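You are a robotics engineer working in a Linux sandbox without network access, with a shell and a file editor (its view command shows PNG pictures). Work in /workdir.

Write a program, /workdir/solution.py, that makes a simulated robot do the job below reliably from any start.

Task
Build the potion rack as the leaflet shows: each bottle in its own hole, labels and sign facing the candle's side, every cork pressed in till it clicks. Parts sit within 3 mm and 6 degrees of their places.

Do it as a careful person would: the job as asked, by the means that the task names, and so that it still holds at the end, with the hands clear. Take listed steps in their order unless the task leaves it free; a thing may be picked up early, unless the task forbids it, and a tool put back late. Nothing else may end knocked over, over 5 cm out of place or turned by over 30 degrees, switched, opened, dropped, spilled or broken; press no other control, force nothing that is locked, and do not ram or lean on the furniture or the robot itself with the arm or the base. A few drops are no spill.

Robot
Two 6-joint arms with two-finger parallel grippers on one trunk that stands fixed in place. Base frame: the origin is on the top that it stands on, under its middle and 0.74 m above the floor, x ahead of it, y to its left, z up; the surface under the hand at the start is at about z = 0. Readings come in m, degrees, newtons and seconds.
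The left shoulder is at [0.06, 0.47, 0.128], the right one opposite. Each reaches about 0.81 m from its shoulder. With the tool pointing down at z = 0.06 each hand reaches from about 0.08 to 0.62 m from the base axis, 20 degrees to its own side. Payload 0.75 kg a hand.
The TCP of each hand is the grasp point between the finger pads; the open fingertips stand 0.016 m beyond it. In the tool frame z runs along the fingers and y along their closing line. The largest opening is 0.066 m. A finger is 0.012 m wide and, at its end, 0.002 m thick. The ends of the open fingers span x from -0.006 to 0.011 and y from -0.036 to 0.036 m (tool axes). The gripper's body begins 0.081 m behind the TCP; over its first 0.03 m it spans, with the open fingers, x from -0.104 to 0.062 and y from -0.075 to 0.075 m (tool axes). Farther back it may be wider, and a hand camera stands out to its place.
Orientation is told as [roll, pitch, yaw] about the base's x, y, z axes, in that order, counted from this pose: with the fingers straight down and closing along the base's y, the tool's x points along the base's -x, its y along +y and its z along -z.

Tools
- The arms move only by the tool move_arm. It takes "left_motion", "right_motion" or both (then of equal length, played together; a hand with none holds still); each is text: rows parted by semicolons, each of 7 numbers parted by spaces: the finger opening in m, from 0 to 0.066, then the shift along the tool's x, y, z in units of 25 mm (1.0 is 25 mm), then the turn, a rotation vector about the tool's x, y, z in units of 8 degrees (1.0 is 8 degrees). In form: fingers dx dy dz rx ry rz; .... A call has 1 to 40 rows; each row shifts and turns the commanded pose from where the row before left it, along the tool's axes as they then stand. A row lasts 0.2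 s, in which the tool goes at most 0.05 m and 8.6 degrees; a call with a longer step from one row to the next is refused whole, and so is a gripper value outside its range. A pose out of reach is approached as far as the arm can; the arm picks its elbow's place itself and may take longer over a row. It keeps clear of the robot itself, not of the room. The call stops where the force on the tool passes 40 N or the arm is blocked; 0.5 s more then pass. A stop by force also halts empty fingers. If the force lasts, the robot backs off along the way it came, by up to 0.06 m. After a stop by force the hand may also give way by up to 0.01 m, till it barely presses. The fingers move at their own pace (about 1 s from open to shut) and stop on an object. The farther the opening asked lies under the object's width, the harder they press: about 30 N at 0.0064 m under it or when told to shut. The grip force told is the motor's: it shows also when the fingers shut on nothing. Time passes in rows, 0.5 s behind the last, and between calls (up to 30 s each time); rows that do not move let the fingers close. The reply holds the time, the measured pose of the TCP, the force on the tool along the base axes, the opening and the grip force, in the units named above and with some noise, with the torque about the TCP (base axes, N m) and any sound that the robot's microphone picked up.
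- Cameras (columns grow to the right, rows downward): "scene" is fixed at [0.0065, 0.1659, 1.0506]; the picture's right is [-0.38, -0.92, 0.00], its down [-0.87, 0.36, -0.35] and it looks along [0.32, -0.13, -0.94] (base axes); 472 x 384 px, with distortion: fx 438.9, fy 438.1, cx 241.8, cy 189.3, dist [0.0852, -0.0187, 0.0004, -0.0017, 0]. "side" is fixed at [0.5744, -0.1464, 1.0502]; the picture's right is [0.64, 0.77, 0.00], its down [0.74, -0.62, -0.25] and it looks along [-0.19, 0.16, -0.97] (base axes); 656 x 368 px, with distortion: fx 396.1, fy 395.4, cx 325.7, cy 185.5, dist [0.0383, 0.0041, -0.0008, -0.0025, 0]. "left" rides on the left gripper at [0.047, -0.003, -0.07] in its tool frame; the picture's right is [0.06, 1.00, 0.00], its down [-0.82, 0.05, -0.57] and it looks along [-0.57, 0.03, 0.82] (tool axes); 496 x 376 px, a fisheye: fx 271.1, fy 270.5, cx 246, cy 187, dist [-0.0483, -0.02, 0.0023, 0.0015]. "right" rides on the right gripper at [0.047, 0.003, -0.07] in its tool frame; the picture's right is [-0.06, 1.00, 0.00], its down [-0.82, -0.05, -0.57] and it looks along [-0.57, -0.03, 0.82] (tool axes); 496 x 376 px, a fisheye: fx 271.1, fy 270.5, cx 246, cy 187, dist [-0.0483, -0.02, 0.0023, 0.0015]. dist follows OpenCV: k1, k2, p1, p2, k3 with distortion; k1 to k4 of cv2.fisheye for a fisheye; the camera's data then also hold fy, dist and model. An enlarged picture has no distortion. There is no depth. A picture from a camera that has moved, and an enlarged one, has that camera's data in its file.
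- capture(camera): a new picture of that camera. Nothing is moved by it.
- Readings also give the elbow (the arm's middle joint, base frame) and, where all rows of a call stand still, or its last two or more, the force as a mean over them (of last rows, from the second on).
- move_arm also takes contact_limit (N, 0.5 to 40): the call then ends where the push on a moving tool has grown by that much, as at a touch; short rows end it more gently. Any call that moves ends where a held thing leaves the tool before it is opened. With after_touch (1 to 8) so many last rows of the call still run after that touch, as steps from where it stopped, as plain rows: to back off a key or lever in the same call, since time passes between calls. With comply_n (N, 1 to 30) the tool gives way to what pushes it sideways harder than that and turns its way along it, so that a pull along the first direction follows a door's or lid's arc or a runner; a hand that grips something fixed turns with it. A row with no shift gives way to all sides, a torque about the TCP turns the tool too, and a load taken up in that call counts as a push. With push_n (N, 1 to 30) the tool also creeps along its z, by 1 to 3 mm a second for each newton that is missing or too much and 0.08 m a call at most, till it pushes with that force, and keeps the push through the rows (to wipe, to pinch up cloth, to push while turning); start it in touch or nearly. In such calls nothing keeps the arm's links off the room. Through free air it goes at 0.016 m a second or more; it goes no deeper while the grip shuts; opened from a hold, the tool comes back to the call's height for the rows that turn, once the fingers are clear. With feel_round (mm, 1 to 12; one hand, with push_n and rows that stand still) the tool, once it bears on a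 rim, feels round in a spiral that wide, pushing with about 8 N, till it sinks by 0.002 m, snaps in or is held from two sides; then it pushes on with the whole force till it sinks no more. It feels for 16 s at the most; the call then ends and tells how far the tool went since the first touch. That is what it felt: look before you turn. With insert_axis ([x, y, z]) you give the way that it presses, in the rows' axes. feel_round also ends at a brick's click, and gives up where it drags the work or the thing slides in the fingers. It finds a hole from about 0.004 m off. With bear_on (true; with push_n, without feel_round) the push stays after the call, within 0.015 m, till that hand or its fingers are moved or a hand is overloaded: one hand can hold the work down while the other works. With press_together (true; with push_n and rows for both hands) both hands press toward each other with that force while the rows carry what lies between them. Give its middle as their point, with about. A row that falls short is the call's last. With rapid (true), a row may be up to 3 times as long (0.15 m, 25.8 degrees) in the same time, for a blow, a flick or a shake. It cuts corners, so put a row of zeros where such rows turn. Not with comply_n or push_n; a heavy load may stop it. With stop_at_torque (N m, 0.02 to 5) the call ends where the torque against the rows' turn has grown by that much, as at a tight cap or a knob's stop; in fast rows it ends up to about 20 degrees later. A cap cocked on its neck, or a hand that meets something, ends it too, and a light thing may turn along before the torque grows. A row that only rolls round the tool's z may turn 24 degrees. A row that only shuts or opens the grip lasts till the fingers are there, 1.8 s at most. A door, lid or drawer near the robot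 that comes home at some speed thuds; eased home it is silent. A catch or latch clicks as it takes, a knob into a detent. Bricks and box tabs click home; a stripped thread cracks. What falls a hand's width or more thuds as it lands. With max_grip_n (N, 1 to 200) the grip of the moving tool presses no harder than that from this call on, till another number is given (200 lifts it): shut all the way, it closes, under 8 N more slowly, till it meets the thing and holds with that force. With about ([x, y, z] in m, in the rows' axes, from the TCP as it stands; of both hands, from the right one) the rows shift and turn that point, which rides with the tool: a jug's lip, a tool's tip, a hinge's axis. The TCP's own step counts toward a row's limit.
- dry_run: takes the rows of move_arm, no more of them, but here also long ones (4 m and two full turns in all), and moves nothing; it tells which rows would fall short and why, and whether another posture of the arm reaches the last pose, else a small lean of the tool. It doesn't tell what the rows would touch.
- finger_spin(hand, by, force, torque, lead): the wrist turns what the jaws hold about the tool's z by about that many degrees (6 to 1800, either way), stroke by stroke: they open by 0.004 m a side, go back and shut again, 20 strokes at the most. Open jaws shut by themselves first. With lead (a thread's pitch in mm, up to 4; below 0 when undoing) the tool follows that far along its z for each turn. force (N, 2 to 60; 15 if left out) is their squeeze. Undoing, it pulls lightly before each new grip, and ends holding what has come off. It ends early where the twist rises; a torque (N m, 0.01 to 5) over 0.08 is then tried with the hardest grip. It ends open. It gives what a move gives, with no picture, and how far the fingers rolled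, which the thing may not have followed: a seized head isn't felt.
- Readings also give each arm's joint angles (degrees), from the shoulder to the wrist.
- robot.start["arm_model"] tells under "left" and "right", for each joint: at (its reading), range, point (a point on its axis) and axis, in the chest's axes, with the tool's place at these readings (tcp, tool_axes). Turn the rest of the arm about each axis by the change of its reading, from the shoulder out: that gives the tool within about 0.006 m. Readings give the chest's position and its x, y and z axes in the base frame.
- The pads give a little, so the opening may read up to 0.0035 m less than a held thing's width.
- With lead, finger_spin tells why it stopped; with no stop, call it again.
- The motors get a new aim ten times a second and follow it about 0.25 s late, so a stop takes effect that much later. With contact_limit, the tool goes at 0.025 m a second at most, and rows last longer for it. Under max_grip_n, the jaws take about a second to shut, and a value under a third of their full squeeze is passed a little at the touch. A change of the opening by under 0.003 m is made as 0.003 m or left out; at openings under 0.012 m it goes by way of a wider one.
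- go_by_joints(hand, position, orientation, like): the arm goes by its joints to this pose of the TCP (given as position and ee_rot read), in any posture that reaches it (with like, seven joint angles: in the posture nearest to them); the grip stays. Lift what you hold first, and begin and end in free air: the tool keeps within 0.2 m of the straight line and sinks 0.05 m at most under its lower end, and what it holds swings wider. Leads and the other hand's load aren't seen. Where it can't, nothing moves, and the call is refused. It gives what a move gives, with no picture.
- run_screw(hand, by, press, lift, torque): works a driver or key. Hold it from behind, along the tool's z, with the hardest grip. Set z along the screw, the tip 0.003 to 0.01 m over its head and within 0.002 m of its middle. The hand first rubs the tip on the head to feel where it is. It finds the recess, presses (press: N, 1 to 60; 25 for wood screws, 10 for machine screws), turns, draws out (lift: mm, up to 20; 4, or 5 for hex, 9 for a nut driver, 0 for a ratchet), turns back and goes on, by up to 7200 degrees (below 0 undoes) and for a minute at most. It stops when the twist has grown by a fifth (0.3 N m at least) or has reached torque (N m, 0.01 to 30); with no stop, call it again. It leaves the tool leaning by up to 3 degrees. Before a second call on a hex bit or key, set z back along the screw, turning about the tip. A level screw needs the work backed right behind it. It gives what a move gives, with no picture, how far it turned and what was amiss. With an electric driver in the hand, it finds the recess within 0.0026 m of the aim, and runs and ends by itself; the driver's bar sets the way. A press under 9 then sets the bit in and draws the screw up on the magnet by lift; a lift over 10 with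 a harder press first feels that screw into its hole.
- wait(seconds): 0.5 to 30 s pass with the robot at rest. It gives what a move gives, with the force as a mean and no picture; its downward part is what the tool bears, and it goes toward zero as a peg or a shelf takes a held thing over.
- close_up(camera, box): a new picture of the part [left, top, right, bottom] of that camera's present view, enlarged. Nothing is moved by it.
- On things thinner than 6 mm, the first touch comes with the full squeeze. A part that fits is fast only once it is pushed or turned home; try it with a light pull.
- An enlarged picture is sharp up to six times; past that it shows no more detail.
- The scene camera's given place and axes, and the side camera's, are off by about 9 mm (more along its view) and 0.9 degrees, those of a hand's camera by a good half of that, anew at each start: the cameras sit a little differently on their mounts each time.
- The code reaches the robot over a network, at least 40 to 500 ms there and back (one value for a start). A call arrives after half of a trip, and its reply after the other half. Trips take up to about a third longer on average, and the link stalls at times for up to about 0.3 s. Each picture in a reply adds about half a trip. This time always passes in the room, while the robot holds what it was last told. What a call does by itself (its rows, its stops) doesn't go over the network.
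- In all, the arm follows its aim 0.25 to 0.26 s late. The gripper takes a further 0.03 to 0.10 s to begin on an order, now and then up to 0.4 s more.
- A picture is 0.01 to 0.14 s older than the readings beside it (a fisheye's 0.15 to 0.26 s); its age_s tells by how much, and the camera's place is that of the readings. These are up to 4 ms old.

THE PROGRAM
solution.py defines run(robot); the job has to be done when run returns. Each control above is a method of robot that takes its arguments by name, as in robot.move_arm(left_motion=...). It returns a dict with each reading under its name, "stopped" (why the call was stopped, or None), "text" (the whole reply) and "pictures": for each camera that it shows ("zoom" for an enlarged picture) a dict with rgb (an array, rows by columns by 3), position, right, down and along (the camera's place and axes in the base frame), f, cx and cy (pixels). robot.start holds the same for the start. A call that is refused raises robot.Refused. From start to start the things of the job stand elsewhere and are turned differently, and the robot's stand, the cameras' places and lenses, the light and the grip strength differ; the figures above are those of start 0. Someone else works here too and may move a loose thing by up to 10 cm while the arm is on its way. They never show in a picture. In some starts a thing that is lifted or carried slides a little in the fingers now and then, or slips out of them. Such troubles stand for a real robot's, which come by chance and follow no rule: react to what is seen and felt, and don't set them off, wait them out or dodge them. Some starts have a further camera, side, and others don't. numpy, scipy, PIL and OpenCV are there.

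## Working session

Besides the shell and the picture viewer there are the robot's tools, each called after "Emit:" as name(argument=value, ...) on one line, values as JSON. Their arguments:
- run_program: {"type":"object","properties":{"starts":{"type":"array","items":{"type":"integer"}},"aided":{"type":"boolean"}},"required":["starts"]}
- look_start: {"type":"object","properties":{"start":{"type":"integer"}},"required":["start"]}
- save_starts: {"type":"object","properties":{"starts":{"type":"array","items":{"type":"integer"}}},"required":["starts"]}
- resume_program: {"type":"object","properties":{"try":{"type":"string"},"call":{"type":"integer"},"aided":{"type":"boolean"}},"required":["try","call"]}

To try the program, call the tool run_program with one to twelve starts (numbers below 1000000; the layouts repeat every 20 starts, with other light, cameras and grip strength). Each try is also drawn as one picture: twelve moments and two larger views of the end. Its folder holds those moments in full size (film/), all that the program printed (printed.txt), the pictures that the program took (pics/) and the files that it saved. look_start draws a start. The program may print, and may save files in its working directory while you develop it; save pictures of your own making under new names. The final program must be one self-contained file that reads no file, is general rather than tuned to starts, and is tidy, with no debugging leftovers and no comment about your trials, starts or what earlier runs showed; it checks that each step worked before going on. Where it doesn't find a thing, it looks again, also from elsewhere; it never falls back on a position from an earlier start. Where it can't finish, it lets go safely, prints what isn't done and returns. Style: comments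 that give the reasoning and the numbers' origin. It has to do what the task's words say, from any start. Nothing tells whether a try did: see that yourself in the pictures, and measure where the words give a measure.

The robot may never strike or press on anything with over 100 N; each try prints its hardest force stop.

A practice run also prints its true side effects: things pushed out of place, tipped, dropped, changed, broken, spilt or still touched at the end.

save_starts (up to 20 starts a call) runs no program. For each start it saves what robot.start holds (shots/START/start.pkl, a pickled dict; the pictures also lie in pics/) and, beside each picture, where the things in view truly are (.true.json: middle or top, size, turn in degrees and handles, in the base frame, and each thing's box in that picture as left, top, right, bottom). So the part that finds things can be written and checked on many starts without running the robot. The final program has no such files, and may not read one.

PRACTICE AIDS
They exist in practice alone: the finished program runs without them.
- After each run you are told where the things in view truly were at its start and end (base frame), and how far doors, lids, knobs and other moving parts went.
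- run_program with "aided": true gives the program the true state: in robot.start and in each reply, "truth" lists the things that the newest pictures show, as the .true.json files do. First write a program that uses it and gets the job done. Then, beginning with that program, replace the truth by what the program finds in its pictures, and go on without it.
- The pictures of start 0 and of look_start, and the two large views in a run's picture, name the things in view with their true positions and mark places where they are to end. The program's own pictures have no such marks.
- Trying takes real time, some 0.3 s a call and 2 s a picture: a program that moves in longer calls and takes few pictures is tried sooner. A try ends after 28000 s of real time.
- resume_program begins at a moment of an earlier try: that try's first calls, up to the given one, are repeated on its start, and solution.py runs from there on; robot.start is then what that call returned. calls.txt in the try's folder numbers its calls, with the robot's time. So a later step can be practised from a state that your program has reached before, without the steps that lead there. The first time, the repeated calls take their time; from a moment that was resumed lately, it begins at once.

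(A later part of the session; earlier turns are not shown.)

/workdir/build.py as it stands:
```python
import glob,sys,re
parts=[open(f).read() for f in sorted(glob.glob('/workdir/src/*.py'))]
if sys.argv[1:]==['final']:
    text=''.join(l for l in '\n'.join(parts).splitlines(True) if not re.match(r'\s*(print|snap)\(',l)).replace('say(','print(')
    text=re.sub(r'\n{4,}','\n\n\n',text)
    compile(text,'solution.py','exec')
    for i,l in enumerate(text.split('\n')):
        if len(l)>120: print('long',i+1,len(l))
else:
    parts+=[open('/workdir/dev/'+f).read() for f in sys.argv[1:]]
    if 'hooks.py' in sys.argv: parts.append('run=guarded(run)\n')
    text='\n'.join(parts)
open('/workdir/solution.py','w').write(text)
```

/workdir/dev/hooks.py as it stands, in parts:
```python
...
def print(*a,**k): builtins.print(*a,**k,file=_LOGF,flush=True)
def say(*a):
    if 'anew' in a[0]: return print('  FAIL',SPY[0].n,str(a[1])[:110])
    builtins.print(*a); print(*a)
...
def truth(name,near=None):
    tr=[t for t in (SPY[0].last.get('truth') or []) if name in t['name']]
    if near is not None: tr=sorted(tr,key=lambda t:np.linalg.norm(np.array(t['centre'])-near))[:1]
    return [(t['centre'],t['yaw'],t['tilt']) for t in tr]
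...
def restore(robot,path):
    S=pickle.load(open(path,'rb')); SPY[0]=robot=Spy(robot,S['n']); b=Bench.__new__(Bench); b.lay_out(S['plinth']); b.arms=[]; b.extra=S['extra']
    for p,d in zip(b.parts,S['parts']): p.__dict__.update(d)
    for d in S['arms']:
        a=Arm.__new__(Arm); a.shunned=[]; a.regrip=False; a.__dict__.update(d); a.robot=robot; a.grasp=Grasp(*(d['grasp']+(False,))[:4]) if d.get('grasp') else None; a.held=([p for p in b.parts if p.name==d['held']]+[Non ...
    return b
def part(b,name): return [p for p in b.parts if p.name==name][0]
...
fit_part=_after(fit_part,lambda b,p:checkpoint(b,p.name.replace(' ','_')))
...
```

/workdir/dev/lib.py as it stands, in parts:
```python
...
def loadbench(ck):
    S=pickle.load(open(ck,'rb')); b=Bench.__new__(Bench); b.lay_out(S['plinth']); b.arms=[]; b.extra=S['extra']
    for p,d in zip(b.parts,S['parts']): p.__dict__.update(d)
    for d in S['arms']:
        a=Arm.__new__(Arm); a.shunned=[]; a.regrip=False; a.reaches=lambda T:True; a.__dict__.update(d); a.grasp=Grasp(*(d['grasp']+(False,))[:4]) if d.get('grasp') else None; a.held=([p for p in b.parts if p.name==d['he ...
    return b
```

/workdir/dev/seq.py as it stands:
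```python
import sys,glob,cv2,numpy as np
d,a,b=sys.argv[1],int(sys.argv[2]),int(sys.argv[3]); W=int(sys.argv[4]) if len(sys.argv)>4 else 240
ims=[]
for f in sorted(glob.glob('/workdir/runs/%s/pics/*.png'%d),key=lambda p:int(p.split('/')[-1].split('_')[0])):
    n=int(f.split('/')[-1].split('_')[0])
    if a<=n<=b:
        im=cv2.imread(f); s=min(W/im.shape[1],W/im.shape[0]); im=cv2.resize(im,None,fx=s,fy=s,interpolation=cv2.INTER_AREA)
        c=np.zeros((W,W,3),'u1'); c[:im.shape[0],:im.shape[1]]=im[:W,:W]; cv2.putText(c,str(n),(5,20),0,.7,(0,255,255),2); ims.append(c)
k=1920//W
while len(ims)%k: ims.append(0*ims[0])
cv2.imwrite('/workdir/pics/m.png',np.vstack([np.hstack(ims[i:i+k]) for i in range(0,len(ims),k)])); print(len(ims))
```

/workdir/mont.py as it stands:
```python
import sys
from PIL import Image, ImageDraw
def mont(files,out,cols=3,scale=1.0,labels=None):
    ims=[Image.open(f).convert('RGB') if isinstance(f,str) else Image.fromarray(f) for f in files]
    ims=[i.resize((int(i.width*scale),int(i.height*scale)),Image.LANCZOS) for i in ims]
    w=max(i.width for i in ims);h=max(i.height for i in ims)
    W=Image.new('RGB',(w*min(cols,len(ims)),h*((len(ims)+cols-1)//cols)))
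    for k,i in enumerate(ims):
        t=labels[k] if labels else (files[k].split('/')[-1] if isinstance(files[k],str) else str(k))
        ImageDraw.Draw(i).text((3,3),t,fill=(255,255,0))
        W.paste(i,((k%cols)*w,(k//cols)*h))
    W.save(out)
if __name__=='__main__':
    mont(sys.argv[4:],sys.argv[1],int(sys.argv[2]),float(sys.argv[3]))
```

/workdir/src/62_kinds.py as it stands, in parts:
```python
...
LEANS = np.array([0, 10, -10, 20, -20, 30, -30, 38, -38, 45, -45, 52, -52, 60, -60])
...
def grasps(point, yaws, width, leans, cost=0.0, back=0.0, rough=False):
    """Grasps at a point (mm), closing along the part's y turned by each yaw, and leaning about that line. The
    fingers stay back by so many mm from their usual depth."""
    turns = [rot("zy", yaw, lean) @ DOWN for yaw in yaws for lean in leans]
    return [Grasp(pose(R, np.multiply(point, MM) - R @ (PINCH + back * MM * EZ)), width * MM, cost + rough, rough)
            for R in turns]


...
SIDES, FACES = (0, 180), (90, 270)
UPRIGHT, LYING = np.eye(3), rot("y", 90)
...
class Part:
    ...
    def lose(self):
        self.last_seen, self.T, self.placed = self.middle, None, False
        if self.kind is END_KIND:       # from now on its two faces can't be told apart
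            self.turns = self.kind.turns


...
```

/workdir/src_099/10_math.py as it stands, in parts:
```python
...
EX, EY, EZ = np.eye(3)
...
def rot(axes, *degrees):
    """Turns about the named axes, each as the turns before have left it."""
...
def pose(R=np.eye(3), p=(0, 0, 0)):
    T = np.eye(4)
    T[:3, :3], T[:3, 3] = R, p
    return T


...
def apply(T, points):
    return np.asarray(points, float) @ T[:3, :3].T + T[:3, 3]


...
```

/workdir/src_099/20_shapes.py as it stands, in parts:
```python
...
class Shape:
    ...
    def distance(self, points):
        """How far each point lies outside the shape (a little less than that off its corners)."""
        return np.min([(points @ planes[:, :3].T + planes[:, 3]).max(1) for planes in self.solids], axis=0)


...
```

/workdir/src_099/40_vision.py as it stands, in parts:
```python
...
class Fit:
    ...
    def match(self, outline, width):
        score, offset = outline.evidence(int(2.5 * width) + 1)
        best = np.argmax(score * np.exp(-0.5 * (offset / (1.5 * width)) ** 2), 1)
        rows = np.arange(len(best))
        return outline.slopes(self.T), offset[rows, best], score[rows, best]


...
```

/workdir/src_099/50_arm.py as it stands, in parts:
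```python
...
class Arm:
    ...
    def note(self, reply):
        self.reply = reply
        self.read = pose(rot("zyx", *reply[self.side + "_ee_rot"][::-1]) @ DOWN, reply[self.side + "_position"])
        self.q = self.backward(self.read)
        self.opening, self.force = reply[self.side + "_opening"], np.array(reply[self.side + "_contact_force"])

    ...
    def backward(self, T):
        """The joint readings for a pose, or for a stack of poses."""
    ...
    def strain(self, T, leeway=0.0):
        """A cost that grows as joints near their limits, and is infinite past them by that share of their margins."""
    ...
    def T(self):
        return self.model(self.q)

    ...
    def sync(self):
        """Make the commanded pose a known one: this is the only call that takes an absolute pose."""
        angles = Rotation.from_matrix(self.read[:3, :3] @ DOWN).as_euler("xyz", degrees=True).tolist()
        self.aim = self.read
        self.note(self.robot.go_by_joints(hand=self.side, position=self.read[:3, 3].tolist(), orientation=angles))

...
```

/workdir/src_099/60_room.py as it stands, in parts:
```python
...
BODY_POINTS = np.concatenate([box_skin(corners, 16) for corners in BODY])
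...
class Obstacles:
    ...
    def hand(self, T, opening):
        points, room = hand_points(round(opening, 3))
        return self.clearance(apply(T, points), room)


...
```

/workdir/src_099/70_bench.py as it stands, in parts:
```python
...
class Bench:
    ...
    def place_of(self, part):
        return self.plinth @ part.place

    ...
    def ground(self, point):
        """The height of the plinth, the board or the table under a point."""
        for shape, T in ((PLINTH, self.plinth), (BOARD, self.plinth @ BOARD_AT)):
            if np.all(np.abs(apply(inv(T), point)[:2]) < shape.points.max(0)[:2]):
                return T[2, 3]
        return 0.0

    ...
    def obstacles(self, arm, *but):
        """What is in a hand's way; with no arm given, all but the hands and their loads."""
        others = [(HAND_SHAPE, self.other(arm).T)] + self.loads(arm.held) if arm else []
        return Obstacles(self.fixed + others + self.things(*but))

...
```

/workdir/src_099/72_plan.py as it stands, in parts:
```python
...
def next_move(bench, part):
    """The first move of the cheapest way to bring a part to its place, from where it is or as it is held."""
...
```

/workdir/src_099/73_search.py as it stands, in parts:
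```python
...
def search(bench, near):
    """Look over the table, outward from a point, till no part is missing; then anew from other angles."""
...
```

Emit:
run_program(starts=[232])

```text
start 232: the program ran to its end; ended at 1647 s after 1152 calls; force stops 0; side effects: none; picture: runs/102_start232/film.png
truly, at the start (base frame, m): rack end middle [0.41, 0.225, 0.069], turned -90.0 degrees; rack end middle [0.41, -0.355, 0.069], turned -90.0 degrees; holed shelf middle [0.187, -0.065, 0.018], turned -90.0 degrees; potion bottle middle [0.223, 0.308, 0.015], turned -36.0 degrees; potion bottle middle [0.208, -0.28, 0.041], turned -76.0 degrees; potion bottle middle [0.299, 0.322, 0.016], turned -102.0 degrees; potion bottle middle [0.166, -0.379, 0.041], turned 172.0 degrees; potions sign middle [0.42, -0.065, 0.027], turned -90.0 degrees; resin candle middle [0.357, -0.247, 0.038], turned -117.0 degrees; cork stopper middle [0.404, 0.2, 0.018], turned -92.0 degrees; cork stopper middle [0.345, -0.307, 0.018], turned -164.0 degrees; cork stopper middle [0.304, 0.094, 0.018], turned -103.0 degrees; cork stopper middle [0.171, -0.228, 0.018], turned 27.0 degrees; cotton napkin middle [0.304, -0.538, 0.023], its own corners [[0.31, -0.548, 0.001], [0.264, -0.635, 0.001], [0.329, -0.564, 0.001], [0.351, -0.416, 0.001]], 21% lying open; purple t-shirt middle [0.283, 0.43, 0.031], its own corners (two of the hem, then the upper outer ends) [[0.204, 0.425, 0.001], [0.276, 0.433, 0.001], [0.333, 0.332, 0.001], [0.228, 0.506, 0.001]], the middle of its top edge [0.367, 0.407, 0.005], 20% lying open; potion rack plinth middle [0.285, -0.065, 0.015], turned -90.0 degrees
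truly, at the end (base frame, m): rack end middle [0.296, 0.032, 0.074], turned -90.0 degrees; rack end middle [0.297, -0.162, 0.074], turned -90.0 degrees; holed shelf middle [0.296, -0.065, 0.041], turned -90.0 degrees; potion bottle middle [0.296, 0.004, 0.054], turned -89.0 degrees; potion bottle middle [0.296, -0.042, 0.054], turned -89.0 degrees; potion bottle middle [0.296, -0.088, 0.054], turned -91.0 degrees; potion bottle middle [0.297, -0.135, 0.054], turned -90.0 degrees; potions sign middle [0.296, -0.065, 0.132], turned -90.0 degrees; resin candle middle [0.256, -0.127, 0.042], turned -175.0 degrees; cork stopper middle [0.296, 0.004, 0.089], turned 88.0 degrees; cork stopper middle [0.297, -0.135, 0.089], turned 58.0 degrees; cork stopper middle [0.296, -0.042, 0.089], turned -163.0 degrees; cork stopper middle [0.296, -0.088, 0.089], turned 146.0 degrees; purple t-shirt middle [0.283, 0.43, 0.031], its own corners (two of the hem, then the upper outer ends) [[0.204, 0.425, 0.001], [0.276, 0.433, 0.001], [0.333, 0.332, 0.001], [0.228, 0.506, 0.001]], the middle of its top edge [0.367, 0.407, 0.005], 20% lying open; cotton napkin middle [0.304, -0.538, 0.023], its own corners [[0.31, -0.548, 0.001], [0.264, -0.635, 0.001], [0.329, -0.564, 0.001], [0.351, -0.416, 0.001]], 21% lying open; potion rack plinth middle [0.285, -0.065, 0.015], turned -90.0 degrees
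```

```bash
cd /workdir && grep -n "plan\|FAIL\|STOP\|CHECKPOINT\|heard" runs/102_start232/log.txt | cut -c1-230 | head -60
```

```text
29:CHECKPOINT calibrated call 106
76:CHECKPOINT found call 154
77:plan right end 3.0 [('right', [-0.0, 0.0], 0.0, 0.0, [299.0, -163.0, 12.0], 0)]
81:plan right end 3.0 [('right', [-0.0, -0.0], 0.0, 0.0, [299.0, -163.0, 12.0], 0)]
95:CHECKPOINT right_end call 222
96:plan left end 3.31 [('left', [180.0, 0.0], 0.0, 0.3, [301.0, 31.0, 12.0], 0)]
100:plan left end 3.35 [('left', [180.0, -0.0], 0.0, 0.4, [301.0, 31.0, 12.0], 0)]
114:CHECKPOINT left_end call 274
115:plan shelf 3.97 [('right', [-0.0, 10.0], 0.5, 0.5, [300.0, -66.0, 39.0], 0)]
119:plan shelf 3.52 [('right', [0.0, 10.0], 0.0, 0.5, [300.0, -66.0, 39.0], 0)]
160:  FAIL 407 the shelf does not go in
161:plan shelf 5.48 [('right', [0.0, 10.0], 0.0, 2.5, [300.0, -66.0, 39.0], 0)]
177:CHECKPOINT shelf call 464
178:plan green bottle inf [('left', [-0.0, -75.0], 0.4, 6.2, [190.0, 189.0, 8.0], 0), ('left', [90.0, 10.0], 0.1, 0.3, [300.0, 3.0, 21.0], 0)]
183:plan green bottle inf [('left', [-0.0, -75.0], 0.0, 6.1, [190.0, 189.0, 8.0], 0), ('left', [90.0, 10.0], 0.1, 0.3, [300.0, 3.0, 21.0], 0)]
187:plan green bottle 3.62 [('left', [90.0, 10.0], 0.3, 0.3, [300.0, 3.0, 21.0], 0)]
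191:plan green bottle 3.36 [('left', [90.0, 10.0], 0.0, 0.4, [300.0, 3.0, 21.0], 0)]
204:CHECKPOINT green_bottle call 531
209:plan purple bottle 3.14 [('right', [90.0, 0.0], 0.0, 0.1, [300.0, -43.0, 21.0], 0)]
213:plan purple bottle 3.16 [('right', [90.0, -0.0], 0.0, 0.2, [300.0, -43.0, 21.0], 0)]
226:CHECKPOINT purple_bottle call 568
231:plan red bottle inf [('left', [90.0, -90.0], 0.1, 0.0, [181.0, 221.0, 23.0], 90), ('right', [-0.0, 38.0], 2.8, 1.3, [247.0, -261.0, 8.0], 0), ('right', [-90.0, 0.0], 0.0, 0.0, [300.0, -89.0, 21.0], 0)]
236:plan red bottle inf [('left', [90.0, -90.0], 0.0, 0.0, [181.0, 221.0, 23.0], 90), ('right', [-0.0, 38.0], 2.8, 1.3, [247.0, -261.0, 8.0], 0), ('right', [-90.0, 0.0], 0.0, 0.0, [300.0, -89.0, 21.0], 0)]
241:plan red bottle inf [('right', [-90.0, 38.0], 2.8, 1.3, [247.0, -261.0, 8.0], 0), ('right', [-90.0, 0.0], 0.0, 0.0, [300.0, -89.0, 21.0], 0)]
246:plan red bottle inf [('right', [-90.0, 37.0], 0.0, 1.3, [247.0, -261.0, 8.0], 0), ('right', [-90.0, 0.0], 0.0, 0.0, [300.0, -89.0, 21.0], 0)]
250:plan red bottle 3.02 [('right', [-90.0, 0.0], 0.0, 0.0, [300.0, -89.0, 21.0], 0)]
254:plan red bottle 3.01 [('right', [-90.0, -0.0], 0.0, 0.0, [300.0, -89.0, 21.0], 0)]
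267:CHECKPOINT red_bottle call 671
296:plan blue bottle inf [('right', [120.0, 10.0], 0.6, 0.1, [247.0, -276.0, 8.0], 0), ('right', [-90.0, 0.0], 0.0, 0.0, [300.0, -135.0, 21.0], 0)]
300:plan blue bottle inf [('right', [120.0, 10.0], 0.0, 0.1, [247.0, -276.0, 8.0], 0), ('right', [-90.0, 0.0], 0.0, 0.0, [300.0, -135.0, 21.0], 0)]
304:plan blue bottle 3.04 [('right', [-90.0, 0.0], 0.0, 0.0, [300.0, -135.0, 21.0], 0)]
308:plan blue bottle 3.0 [('right', [-90.0, -0.0], 0.0, 0.0, [300.0, -135.0, 21.0], 0)]
321:CHECKPOINT blue_bottle call 764
322:plan cork of the green bottle 3.58 [('left', [-0.0, 10.0], 0.1, 0.4, [300.0, 3.0, 79.0], 0)]
326:plan cork of the green bottle 3.43 [('left', [0.0, 10.0], 0.0, 0.4, [300.0, 3.0, 79.0], 0)]
350:   [833] ['heard: snap']
352:CHECKPOINT cork_of_the_green_bottle call 834
353:plan cork of the purple bottle 4.57 [('left', [-0.0, 20.0], 0.4, 1.2, [300.0, -43.0, 79.0], 0)]
357:plan cork of the purple bottle 4.2 [('left', [-0.0, 20.0], 0.0, 1.2, [300.0, -43.0, 79.0], 0)]
379:   [899] ['heard: snap']
381:CHECKPOINT cork_of_the_purple_bottle call 900
382:plan cork of the red bottle 3.34 [('right', [-0.0, 10.0], 0.1, 0.2, [300.0, -89.0, 79.0], 0)]
386:plan cork of the red bottle 3.2 [('right', [0.0, 9.0], 0.0, 0.2, [300.0, -89.0, 79.0], 0)]
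408:   [946] ['heard: snap']
410:CHECKPOINT cork_of_the_red_bottle call 947
411:plan cork of the blue bottle 3.31 [('right', [-0.0, 10.0], 0.1, 0.2, [300.0, -135.0, 79.0], 0)]
415:plan cork of the blue bottle 3.24 [('right', [0.0, 10.0], 0.0, 0.2, [300.0, -135.0, 79.0], 0)]
439:   [1008] ['heard: snap']
441:CHECKPOINT cork_of_the_blue_bottle call 1009
442:plan sign 3.57 [('right', [-90.0, 10.0], 0.3, 0.2, [300.0, -66.0, 113.0], 0)]
446:plan sign 3.27 [('right', [-90.0, 10.0], 0.0, 0.3, [300.0, -66.0, 113.0], 0)]
465:CHECKPOINT sign call 1114
466:plan candle 4.61 [('right', [-0.0, -20.0], 0.3, 1.3, [259.0, -128.0, 12.0], 0)]
470:plan candle 4.32 [('right', [-0.0, -21.0], 0.0, 1.3, [259.0, -128.0, 12.0], 0)]
482:CHECKPOINT candle call 1150
```

```bash
cd /workdir && sed -n 360,392p runs/099_start232/calls.txt | cut -c1-120; ls runs/099_start232/pics | grep png | awk -F_ '$1>380 && $1<445' | tr '\n' ' '; python3 dev/seq.py 099_start232 395 445 320
```

```text
360 630.7 s close_up
361 632.2 s move_arm
362 634.1 s move_arm
363 635.0 s move_arm
364 636.7 s move_arm
365 638.6 s move_arm
366 639.7 s wait
367 639.9 s close_up
368 649.8 s move_arm
369 651.0 s wait
370 652.1 s wait
371 657.3 s move_arm
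372 658.6 s wait
373 658.7 s close_up
374 662.2 s move_arm
375 663.4 s wait
376 663.6 s close_up
377 667.1 s move_arm
378 668.3 s wait
379 668.5 s close_up
380 677.0 s move_arm
381 678.1 s wait
382 678.3 s close_up
383 684.9 s move_arm
384 686.0 s wait
385 686.3 s close_up
386 696.7 s move_arm
387 698.6 s move_arm
388 699.8 s wait
389 699.9 s close_up
390 703.8 s move_arm
391 704.9 s wait
392 705.1 s close_up
382_zoom.png 394_zoom.png 396_zoom.png 398_zoom.png 402_zoom.png 409_zoom.png 416_zoom.png 419_zoom.png 422_zoom.png 425_zoom.png 429_zoom.png 433_zoom.png 436_zoom.png 441_zoom.png 444_zoom.png 18
```

View /workdir/pics/m.png

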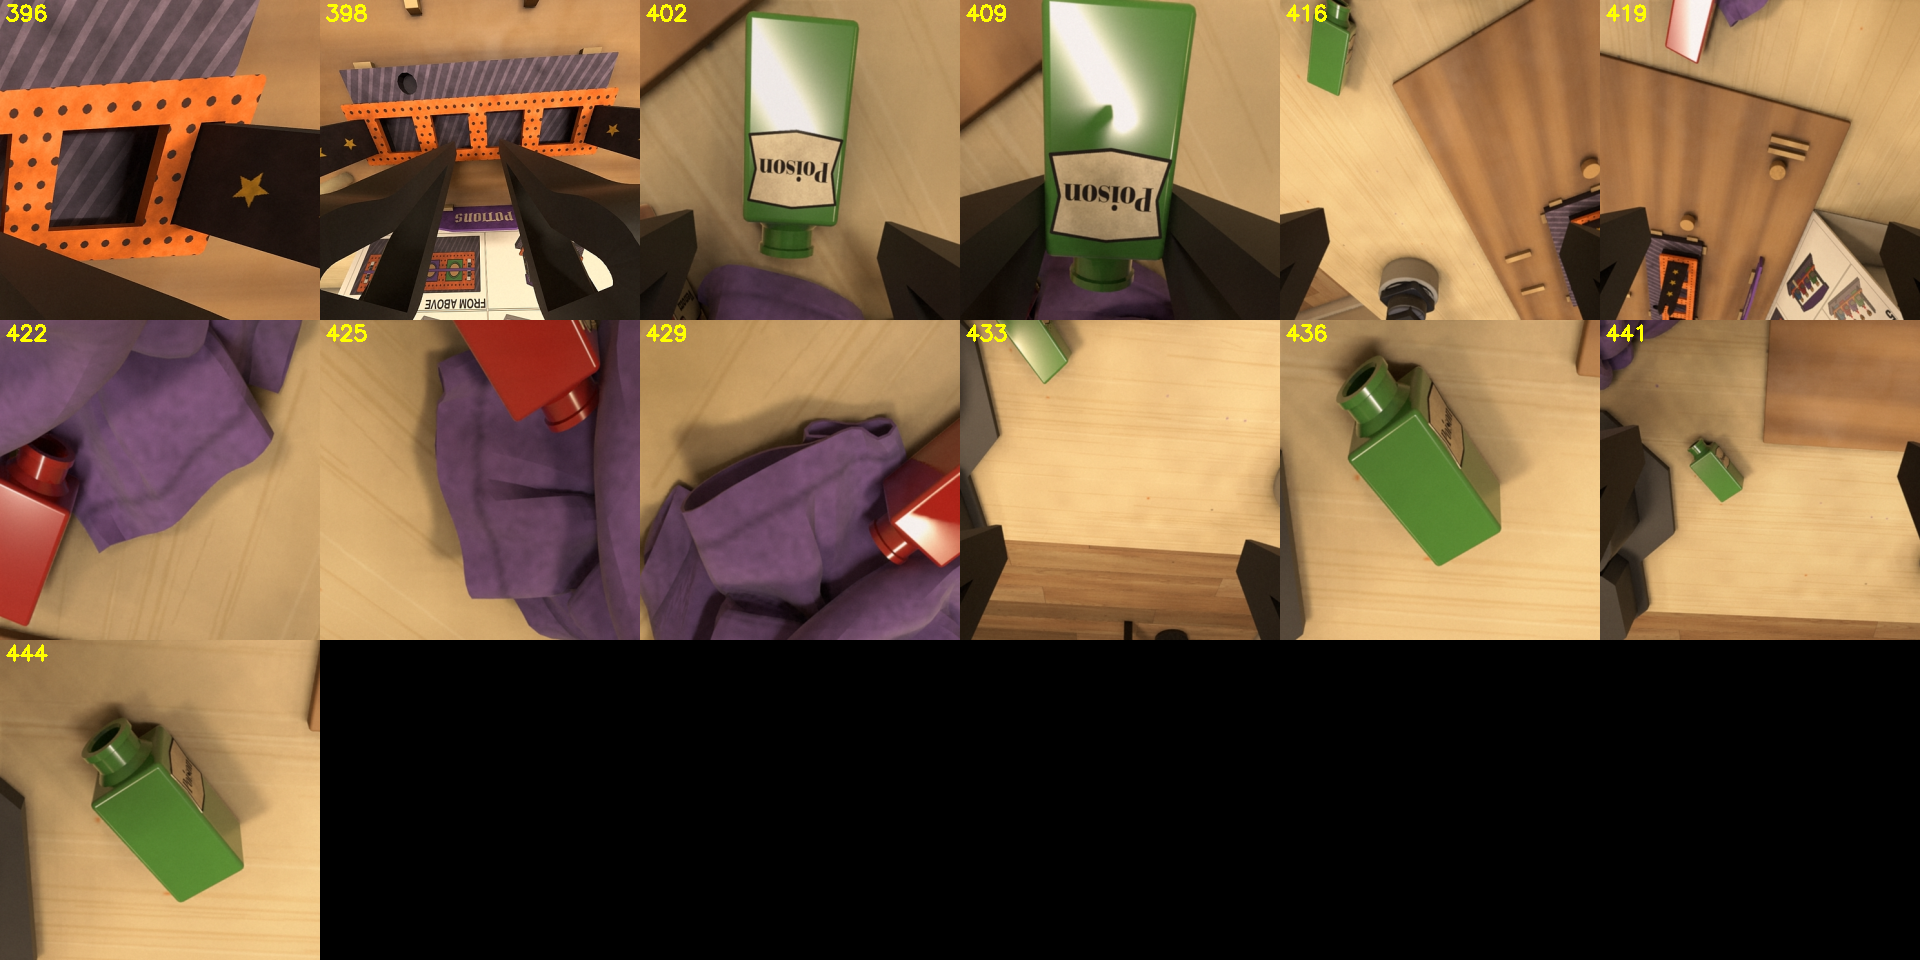

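```bash
cd /workdir && cat > dev/e24.py <<'EOF'
def run(robot):
    b=restore(robot,'/workdir/runs/102_start232/ck_shelf.pkl')
    for a in b.arms: a.note(robot.start if 'left_position' in robot.start else robot.wait(seconds=0.5)); a.witnessing=None; a.sync()
    p=part(b,'green bottle'); p.lose()
    fit_part(b,p); say(truth('bottle'))
EOF
python3 build.py hooks.py e24.py
```

```text
(no output)
```

Emit:
resume_program(try="099_start232", call=370, aided=true)

```text
start 232: the program ran to its end; ended at 789 s after 90 calls; force stops 0; side effects: none; picture: runs/103_start232/film.png
truly, at the start (base frame, m): rack end middle [0.41, 0.225, 0.069], turned -90.0 degrees; rack end middle [0.41, -0.355, 0.069], turned -90.0 degrees; holed shelf middle [0.187, -0.065, 0.018], turned -90.0 degrees; potion bottle middle [0.223, 0.308, 0.015], turned -36.0 degrees; potion bottle middle [0.208, -0.28, 0.041], turned -76.0 degrees; potion bottle middle [0.299, 0.322, 0.016], turned -102.0 degrees; potion bottle middle [0.166, -0.379, 0.041], turned 172.0 degrees; potions sign middle [0.42, -0.065, 0.027], turned -90.0 degrees; resin candle middle [0.357, -0.247, 0.038], turned -117.0 degrees; cork stopper middle [0.404, 0.2, 0.018], turned -92.0 degrees; cork stopper middle [0.345, -0.307, 0.018], turned -164.0 degrees; cork stopper middle [0.304, 0.094, 0.018], turned -103.0 degrees; cork stopper middle [0.171, -0.228, 0.018], turned 27.0 degrees; cotton napkin middle [0.304, -0.538, 0.023], its own corners [[0.31, -0.548, 0.001], [0.264, -0.635, 0.001], [0.329, -0.564, 0.001], [0.351, -0.416, 0.001]], 21% lying open; purple t-shirt middle [0.283, 0.43, 0.031], its own corners (two of the hem, then the upper outer ends) [[0.204, 0.425, 0.001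], [0.276, 0.433, 0.001], [0.333, 0.332, 0.001], [0.228, 0.506, 0.001]], the middle of its top edge [0.367, 0.407, 0.005], 20% lying open; potion rack plinth middle [0.285, -0.065, 0.015], turned -90.0 degrees
truly, at the end (base frame, m): rack end middle [0.296, 0.032, 0.074], turned -90.0 degrees; rack end middle [0.297, -0.162, 0.074], turned -90.0 degrees; holed shelf middle [0.296, -0.065, 0.041], turned -90.0 degrees; potion bottle middle [0.296, 0.003, 0.054], turned -90.0 degrees; potion bottle middle [0.208, -0.28, 0.041], turned -76.0 degrees; potion bottle middle [0.299, 0.322, 0.016], turned -102.0 degrees; potion bottle middle [0.166, -0.379, 0.041], turned 172.0 degrees; potions sign middle [0.42, -0.065, 0.027], turned -90.0 degrees; resin candle middle [0.357, -0.247, 0.038], turned -117.0 degrees; cork stopper middle [0.404, 0.2, 0.018], turned -92.0 degrees; cork stopper middle [0.345, -0.307, 0.018], turned -164.0 degrees; cork stopper middle [0.304, 0.094, 0.018], turned -103.0 degrees; cork stopper middle [0.171, -0.228, 0.018], turned 27.0 degrees; potion rack plinth middle [0.285, -0.065, 0.015], turned -90.0 degrees; potion project board middle [0.305, -0.065, 0.008], turned -90.0 degrees; potion leaflet middle [0.566, -0.065, 0.133], turned -90.0 degrees
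[([0.296, 0.003, 0.054], -90.0, 0), ([0.208, -0.28, 0.041], -76.0, 0), ([0.299, 0.322, 0.016], -102.0, 87), ([0.166, -0.379, 0.041], 172.0, 0)]
```

```bash
cd /workdir && grep -v "strokes\|tone" runs/103_start232/log.txt | cut -c1-230 | sed -n 1,50p; ls runs/103_start232/pics | grep png | tr '\n' ' '; python3 dev/seq.py 103_start232 0 999 320
```

```text
tile left [200. 264.  26.] 75 613
tile left [410. 293.  26.] 55 538
tile left [ 20. 235.  26.] 36 483
   inspect bottle green 0.75 1.0 [116.1 315.3  15.3] 89
   [479] dry left hand would fall short: ro True
   [480] dry left hand would fall short: ro True
   [481] dry every row is in reach False
   [482] dry every row is in reach False
   [483] dry every row is in reach False
plan green bottle inf [('left', [-60.0, -75.0], 5.0, 4.4, [219.0, 144.0, 8.0], 0), ('left', [90.0, 10.0], 0.1, 0.3, [300.0, 3.0, 21.0], 0)]
   flip 75 22
   pre green bottle 0.94 0.85 195 [-0.58 -0.56 -0.42 -0.9   0.57  0.25]
   at grasp [ 0.14  0.07 -0.06  0.48 -0.32  0.57][ 0.14  0.07 -0.06  0.48 -0.32  0.57]
   hold green bottle 0.9 0.83 [-0.1   0.21  0.08 -0.3   0.24  1.43] 0.0174
plan green bottle inf [('left', [-60.0, -75.0], 0.0, 4.5, [219.0, 144.0, 8.0], 0), ('left', [90.0, 10.0], 0.1, 0.3, [300.0, 3.0, 21.0], 0)]
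   [493] TRUTH potion project board [305.0, -65.0, 8.0] -90.0 0
   hold green bottle 0.99 0.89 [-0.01  1.01 -0.02  0.01  0.2  -0.29] 0.0174
      sink [ 0.6 -0.1  1.6] [-0.4  0.2 -0.4] [-0.7  0.2 -0.6] [-0.5  0.1 -0.5] [-1.2 -0.4 -0.6] [-0.6  2.8 13.8]
   pre green bottle 0.92 0.85 189 [-0.48  0.92  6.44 -0.59  0.91  0.09]
plan green bottle 3.48 [('left', [90.0, 10.0], 0.1, 0.3, [300.0, 3.0, 21.0], 0)]
   [514] TRUTH potion bottle [220.0, 150.0, 41.0] -152.0 0
   pre green bottle 0.58 0.55 152 [ 2.27 -3.84  6.16  6.2   5.26 -0.76]
  FAIL 517 the green bottle has moved
plan green bottle 5.12 [('left', [90.0, 0.0], 1.3, 0.8, [300.0, 3.0, 21.0], 0)]
   pre green bottle 0.89 0.81 210 [-1.75  2.79 -0.53 -0.87 -0.75  0.38]
   at grasp [-0.27  0.05  0.23  0.03  0.89  0.68][-0.27  0.05  0.23  0.03  0.89  0.68]
   hold green bottle 0.84 0.77 [-0.09  0.14 -0.01 -0.1   0.04  0.26] 0.029
plan green bottle 3.81 [('left', [90.0, 0.0], 0.0, 0.8, [300.0, 3.0, 21.0], 0)]
   [529] TRUTH potion leaflet [566.0, -65.0, 133.0] -90.0 0
   rack left 0.92 [-0.06 -0.04  0.17 -0.25 -0.28  0.27]
   plinth 1.0 [-0.09 -0.1   0.    0.  ]
   hold green bottle 0.81 0.77 [-0.02 -0.02 -0.04  0.18 -0.15 -0.57] 0.029
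   host shelf 0.98 [ 0.16 -0.03 -0.01]
      sink [ 0.5 -0.4  2.4] [-0.1 -0.2  2.3] [-0.1 -0.1  2.1] [-1.6  1.5 -3.6] [-0.9  0.2 -4.3] [-1.7  1.6 -7.6] [ 1.  -0.5  1.6]
   hold green bottle 0.8 0.73 [ 0.02 -0.23 -0.01 -0.49 -0.11  0.48] 0.029
   in [ 0.85  0.18  0.02 -1.81  2.06 -8.48]
   down [ 0.06  0.06  0.02 -0.51 -0.97 -0.62] [ 3.2 -5.7 13. ]
   down [-0.34  0.34 -0.08 -0.34 -1.02 -0.48] [ 1.4 -4.4  5.8]
   rack left 0.9 [-0.03  0.12  0.14 -1.19 -0.46 -0.22]
   plinth 1.0 [-0.08  0.59  0.51  0.  ]
   CHECK green bottle 0.87 0.79 [ 0.25 -0.23  0.24] [-0.2 -1.2  0.2]
CHECKPOINT green_bottle call 554
[([0.296, 0.003, 0.054], -90.0, 0), ([0.208, -0.28, 0.041], -76.0, 0), ([0.299, 0.322, 0.016], -102.0, 87), ([0.166, -0.379, 0.041], 172.0, 0)]
419_zoom.png 422_zoom.png 425_zoom.png 428_zoom.png 437_zoom.png 443_zoom.png 446_zoom.png 465_zoom.png 469_zoom.png 474_zoom.png 480_zoom.png 483_zoom.png 486_zoom.png 496_zoom.png 505_zoom.png 507_zoom.png 18
```

View /workdir/pics/m.png

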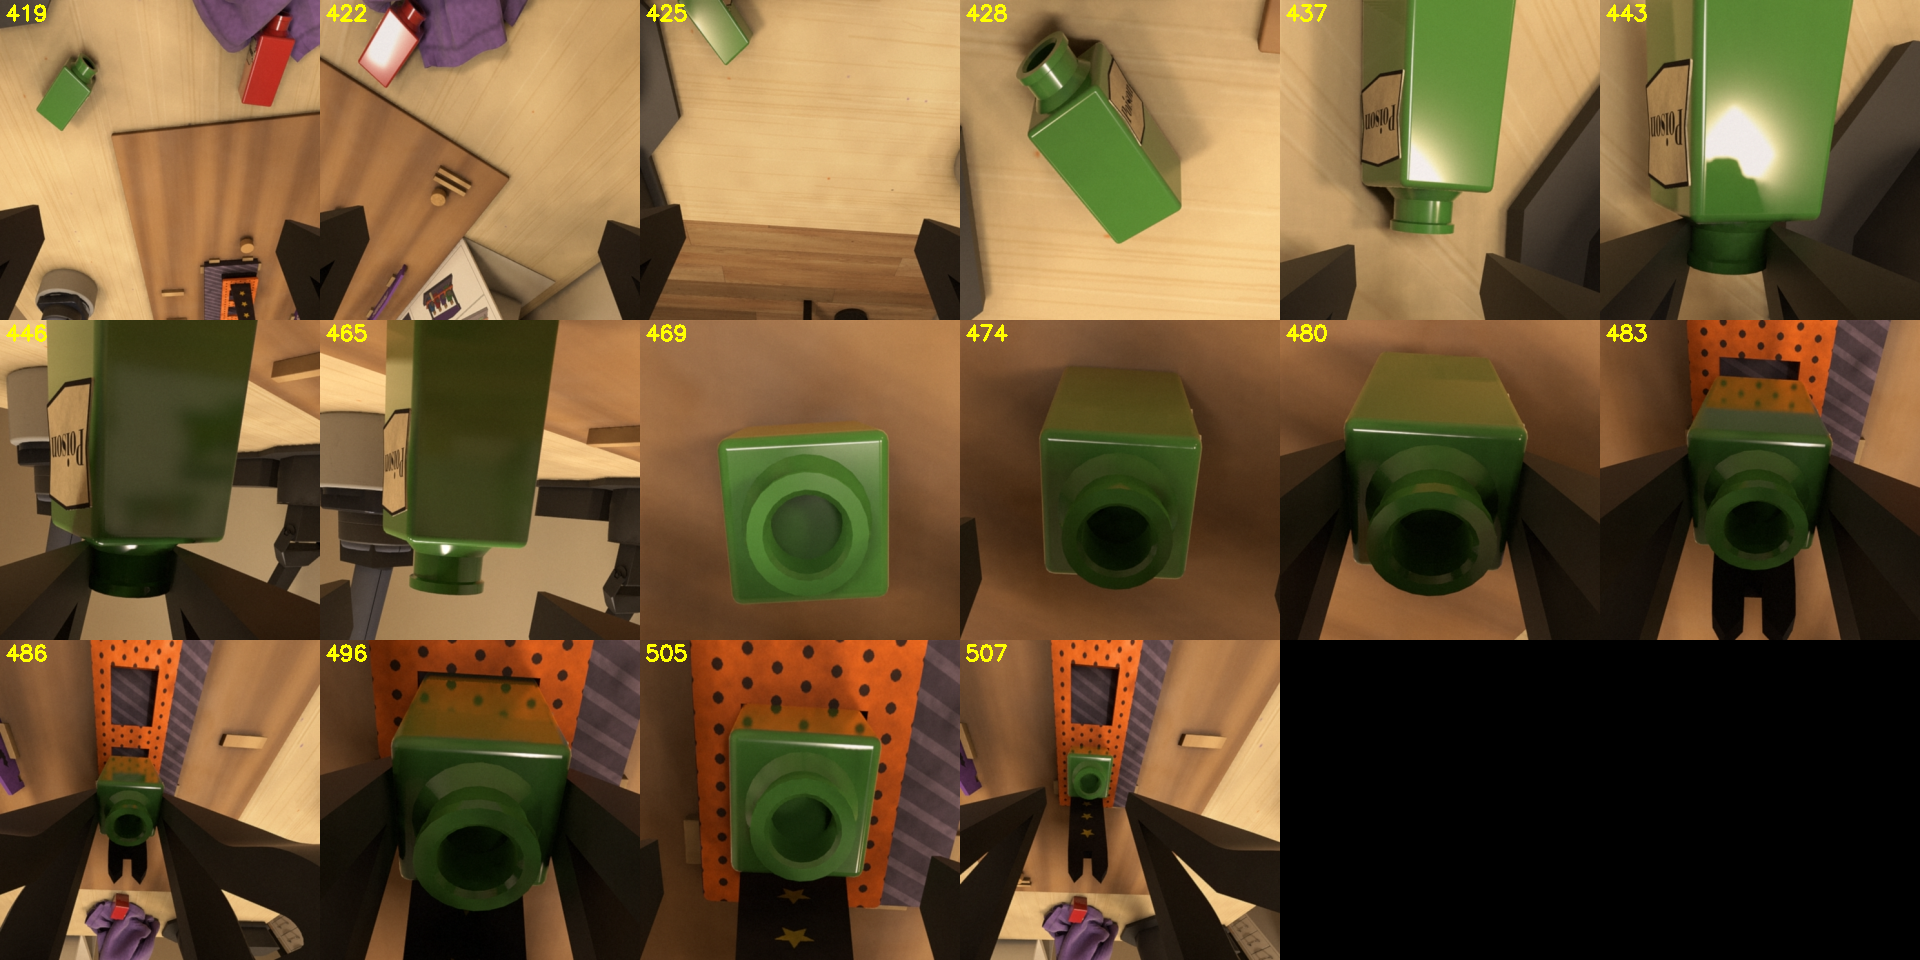

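```bash
cd /workdir && python3 - <<'EOF'
import glob,re,os,collections
tot=0; rows=[]
for d in sorted(glob.glob('runs/*')):
    f=d+'/log.txt' if os.path.exists(d+'/log.txt') else d+'/printed.txt'
    if not os.path.exists(f): continue
    n=sum(1 for _ in open(d+'/calls.txt')) if os.path.exists(d+'/calls.txt') else 0
    cur='?'; ev=[]
    for l in open(f):
        m=re.match(r'plan ([a-z ]+?) (inf|\d)',l)
        if m: cur=m.group(1)
        if ('FAIL' in l or 'anew' in l) and re.search('left the tool|left the fingers|shifted in the',l): ev.append((cur,'drop' if 'left the' in l else 'shift:'+re.search(r'the ([a-z ]+) has shifted',l).group(1)))
    if n>700: tot+=1
    if ev: print(d,n,ev)
print(tot)
EOF
```

```text
runs/064_start39 922 [('purple bottle', 'drop')]
runs/069_start39 1291 [('green bottle', 'drop')]
runs/071_start32 356 [('right end', 'shift:right end')]
runs/072_start33 403 [('left end', 'drop')]
runs/081_start63 991 [('green bottle', 'drop')]
runs/081_start64 1495 [('cork of the purple bottle', 'shift:cork of the purple bottle'), ('cork of the purple bottle', 'shift:cork of the purple bottle')]
runs/081_start65 1042 [('purple bottle', 'drop')]
runs/090_start95 696 [('shelf', 'drop')]
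runs/093_start214 1214 [('?', 'drop')]
runs/093_start216 1123 [('?', 'drop')]
runs/093_start217 1164 [('?', 'drop')]
runs/099_start232 492 [('?', 'shift:right end'), ('?', 'drop')]
133
```

```bash
cd /workdir && cat > dev/h7.py <<'EOF'
import sys,io,contextlib,time
sys.path.insert(0,'/workdir/dev')
from lib import *
for ck in ('runs/102_start232/ck_cork_of_the_blue_bottle.pkl','runs/098_start216/ck_cork_of_the_blue_bottle.pkl'):
    b=loadbench(ck)
    p=[p for p in b.parts if p.name=='sign'][0]
    if len(p.kind.grasps)<40:
        E=pose(rot('x',90))
        # frame in which the sign's height is y
        F=pose(np.array([[0,0,1],[1,0,0],[0,1,0]]).T*1.0)
        for s in (1,-1):
            F=pose(np.array([s*EY,EZ,s*EX]).T,(0,0,0.019))
            p.kind.grasps+=[g._replace(T=F@g.T) for g in grasps((0,0,0),SIDES,38,LEANS,6.0,back=3.5)]
    def at(x,y,yaw,R0):
        R=rot('z',yaw)@R0; foot=np.r_[(R@p.shape.middle)[:2],(p.shape.points@R[2]).min()]
        P=apply(b.plinth,(x,y,0))
        return pose(R,np.r_[P[:2],b.ground(P)]-foot)
    for x,y,yaw in ((0.09,0,0),(0.09,0,180),(0.08,0.02,10),(-0.1,0,0),(-0.1,0,180),(0,0.22,60)):
        for R0 in (LYING,rot('y',-90)):
            p.T=at(x,y,yaw,R0); print(x,y,yaw,'face up' if p.T[2,0]<0 else 'face down',end=' ')
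            try: next_move(b,p)
            except Failure as e: print('FAIL')
EOF
python3 dev/h7.py | cut -c1-250
```

```text
0.09 0 0 face up FAIL
0.09 0 0 face down FAIL
0.09 0 180 face up FAIL
0.09 0 180 face down FAIL
0.08 0.02 10 face up FAIL
0.08 0.02 10 face down FAIL
-0.1 0 0 face up FAIL
-0.1 0 0 face down FAIL
-0.1 0 180 face up FAIL
-0.1 0 180 face down FAIL
0 0.22 60 face up FAIL
0 0.22 60 face down FAILTraceback (most recent call last):
  File "/workdir/dev/h7.py", line 5, in <module>
    b=loadbench(ck)
  File "/workdir/dev/lib.py", line 45, in loadbench
    S=pickle.load(open(ck,'rb')); b=Bench.__new__(Bench); b.lay_out(S['plinth']); b.arms=[]; b.extra=S['extra']
                  ~~~~^^^^^^^^^
FileNotFoundError: [Errno 2] No such file or directory: 'runs/098_start216/ck_cork_of_the_blue_bottle.pkl'
```

```bash
cd /workdir && cat > dev/h8.py <<'EOF'
import sys,io,contextlib,time
sys.path.insert(0,'/workdir/dev')
from lib import *
b=loadbench('runs/102_start232/ck_cork_of_the_blue_bottle.pkl')
p=[p for p in b.parts if p.name=='sign'][0]
G=[]
for s in (1,-1):
    F=pose(np.array([s*EY,EZ,s*EX]).T,(0,0,0.019)); print(np.linalg.det(F[:3,:3]))
    G+=[g._replace(T=F@g.T) for g in grasps((0,0,0),SIDES,38,LEANS,6.0,back=3.5)]
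ob=b.obstacles(None,p)
for g in G:
    T=b.place_of(p)@g.T
    for a in b.arms:
        if a.strain(T,0.5)<math.inf: print(a.side,T[:3,2].round(2),T[:3,0].round(2),a.backward(T).round(),round(float(a.strain(T)),1),round(ob.hand(T,0.047)*1000,1),round(p.shape.distance(apply(g.T,BODY_POINTS)).min()*1000))
EOF
python3 dev/h8.py | cut -c1-250
```

```text
1.0
1.0
right [-0.98  0.18  0.  ] [-0.18 -0.98  0.  ] [ 39.  16.  32.  77. 129. -21.] inf -25.1 73
right [-0.94  0.35  0.  ] [-0.35 -0.94  0.  ] [ 37.  24.  49.  75. 120. -28.] 1.6 -21.6 59
right [-0.86  0.51  0.  ] [-0.51 -0.86  0.  ] [ 35.  31.  62.  77. 111. -33.] 0.4 -11.5 43
left [-0.79 -0.61  0.  ] [ 0.61 -0.79  0.  ] [ -45.   19.   37.  -88.   97. -161.] 2.1 -0.9 24
right [-0.78  0.62  0.  ] [-0.62 -0.78  0.  ] [ 34.  36.  71.  79. 105. -37.] 0.1 0.9 30
left [-0.71 -0.7   0.  ] [ 0.7  -0.71  0.  ] [ -45.   25.   51.  -90.   91. -155.] 0.7 -2.0 16
right [-0.7   0.71  0.  ] [-0.71 -0.7   0.  ] [ 33.  40.  79.  82.  99. -40.] 0.0 -0.9 17
left [-0.62 -0.78  0.  ] [ 0.78 -0.62  0.  ] [ -45.   31.   61.  -93.   85. -149.] 0.1 -2.7 11
right [-0.61  0.79  0.  ] [-0.79 -0.61  0.  ] [ 32.  43.  87.  86.  94. -43.] 0.0 -4.8 4
left [-0.51 -0.86  0.  ] [ 0.86 -0.51  0.  ] [ -45.   36.   71.  -99.   78. -143.] 0.0 -6.1 11
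right [-0.49  0.87  0.  ] [-0.87 -0.49  0.  ] [ 32.  47.  95.  92.  88. -47.] 0.0 -9.7 -1
right [-0.98  0.18 -0.  ] [ 0.18  0.98 -0.  ] [ 39.  18.  35.  76. 129. 158.] inf -24.4 78
right [-0.94  0.35 -0.  ] [ 0.35  0.94 -0.  ] [ 37.  25.  50.  75. 120. 151.] 1.5 -20.1 55
right [-0.86  0.51 -0.  ] [ 0.51  0.86 -0.  ] [ 35.  32.  63.  76. 111. 146.] 0.4 -9.3 36
right [-0.78  0.62 -0.  ] [ 0.62  0.78 -0.  ] [ 33.  37.  73.  79. 105. 142.] 0.1 -0.9 24
left [-0.79 -0.61  0.  ] [-0.61  0.79 -0.  ] [-45.  17.  34. -88.  97.  17.] 2.1 0.9 30
right [-0.7   0.71 -0.  ] [ 0.71  0.7  -0.  ] [ 33.  40.  81.  82.  99. 139.] 0.0 -2.0 16
left [-0.71 -0.7   0.  ] [-0.7   0.71 -0.  ] [-45.  24.  48. -90.  91.  24.] 0.7 -0.9 17
right [-0.61  0.79 -0.  ] [ 0.79  0.61 -0.  ] [ 32.  44.  88.  86.  94. 136.] 0.0 -2.7 11
left [-0.62 -0.78  0.  ] [-0.78  0.62 -0.  ] [-45.  30.  59. -93.  85.  30.] 0.2 -4.8 4
right [-0.49  0.87 -0.  ] [ 0.87  0.49 -0.  ] [ 32.  48.  96.  92.  88. 132.] 0.0 -6.1 11
left [-0.51 -0.86  0.  ] [-0.86  0.51 -0.  ] [-45.  35.  70. -99.  78.  36.] 0.0 -9.7 -1
right [0.79 0.61 0.  ] [-0.61  0.79  0.  ] [  75.   62.  125. -139.   69. -107.] inf -0.9 24
right [0.71 0.7  0.  ] [-0.7   0.71  0.  ] [  70.   64.  128. -152.   67. -102.] inf -2.0 16
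left [ 0.61 -0.79  0.  ] [0.79 0.61 0.  ] [-74.  51. 101. 153.  54. -73.] inf -4.8 4
right [0.79 0.61 0.  ] [ 0.61 -0.79 -0.  ] [  76.   62.  124. -138.   69.   72.] inf 0.9 30
left [ 0.7  -0.71 -0.  ] [-0.71 -0.7  -0.  ] [-77.  49.  99. 142.  56. 114.] inf -2.0 16
right [0.71 0.7  0.  ] [ 0.7  -0.71 -0.  ] [  71.   63.  127. -151.   67.   78.] inf -0.9 17
left [ 0.61 -0.79 -0.  ] [-0.79 -0.61 -0.  ] [-73.  51. 102. 154.  54. 106.] inf -2.7 11
```

```bash
cd /workdir && python3 build.py final && diff final_099.py solution.py; cp solution.py final_104.py; rm -rf src_104; cp -r src src_104
```

```text
1144a1145
> # The lip is round, so a bottle that lies where the hand can't get square to it can still be taken there.
1147c1148,1149
<                  + grasps((0, 0, 64), range(0, 360, 30), 20, LEANS[:9], rough=True))        # by the lip
---
>                  + grasps((0, 0, 64), range(0, 360, 30), 20, LEANS[:9], rough=True)
>                  + grasps((0, 0, 62.5), range(0, 360, 15), 20, (45, -45, 60, -60, 75, -75), 8.0, rough=True))
```

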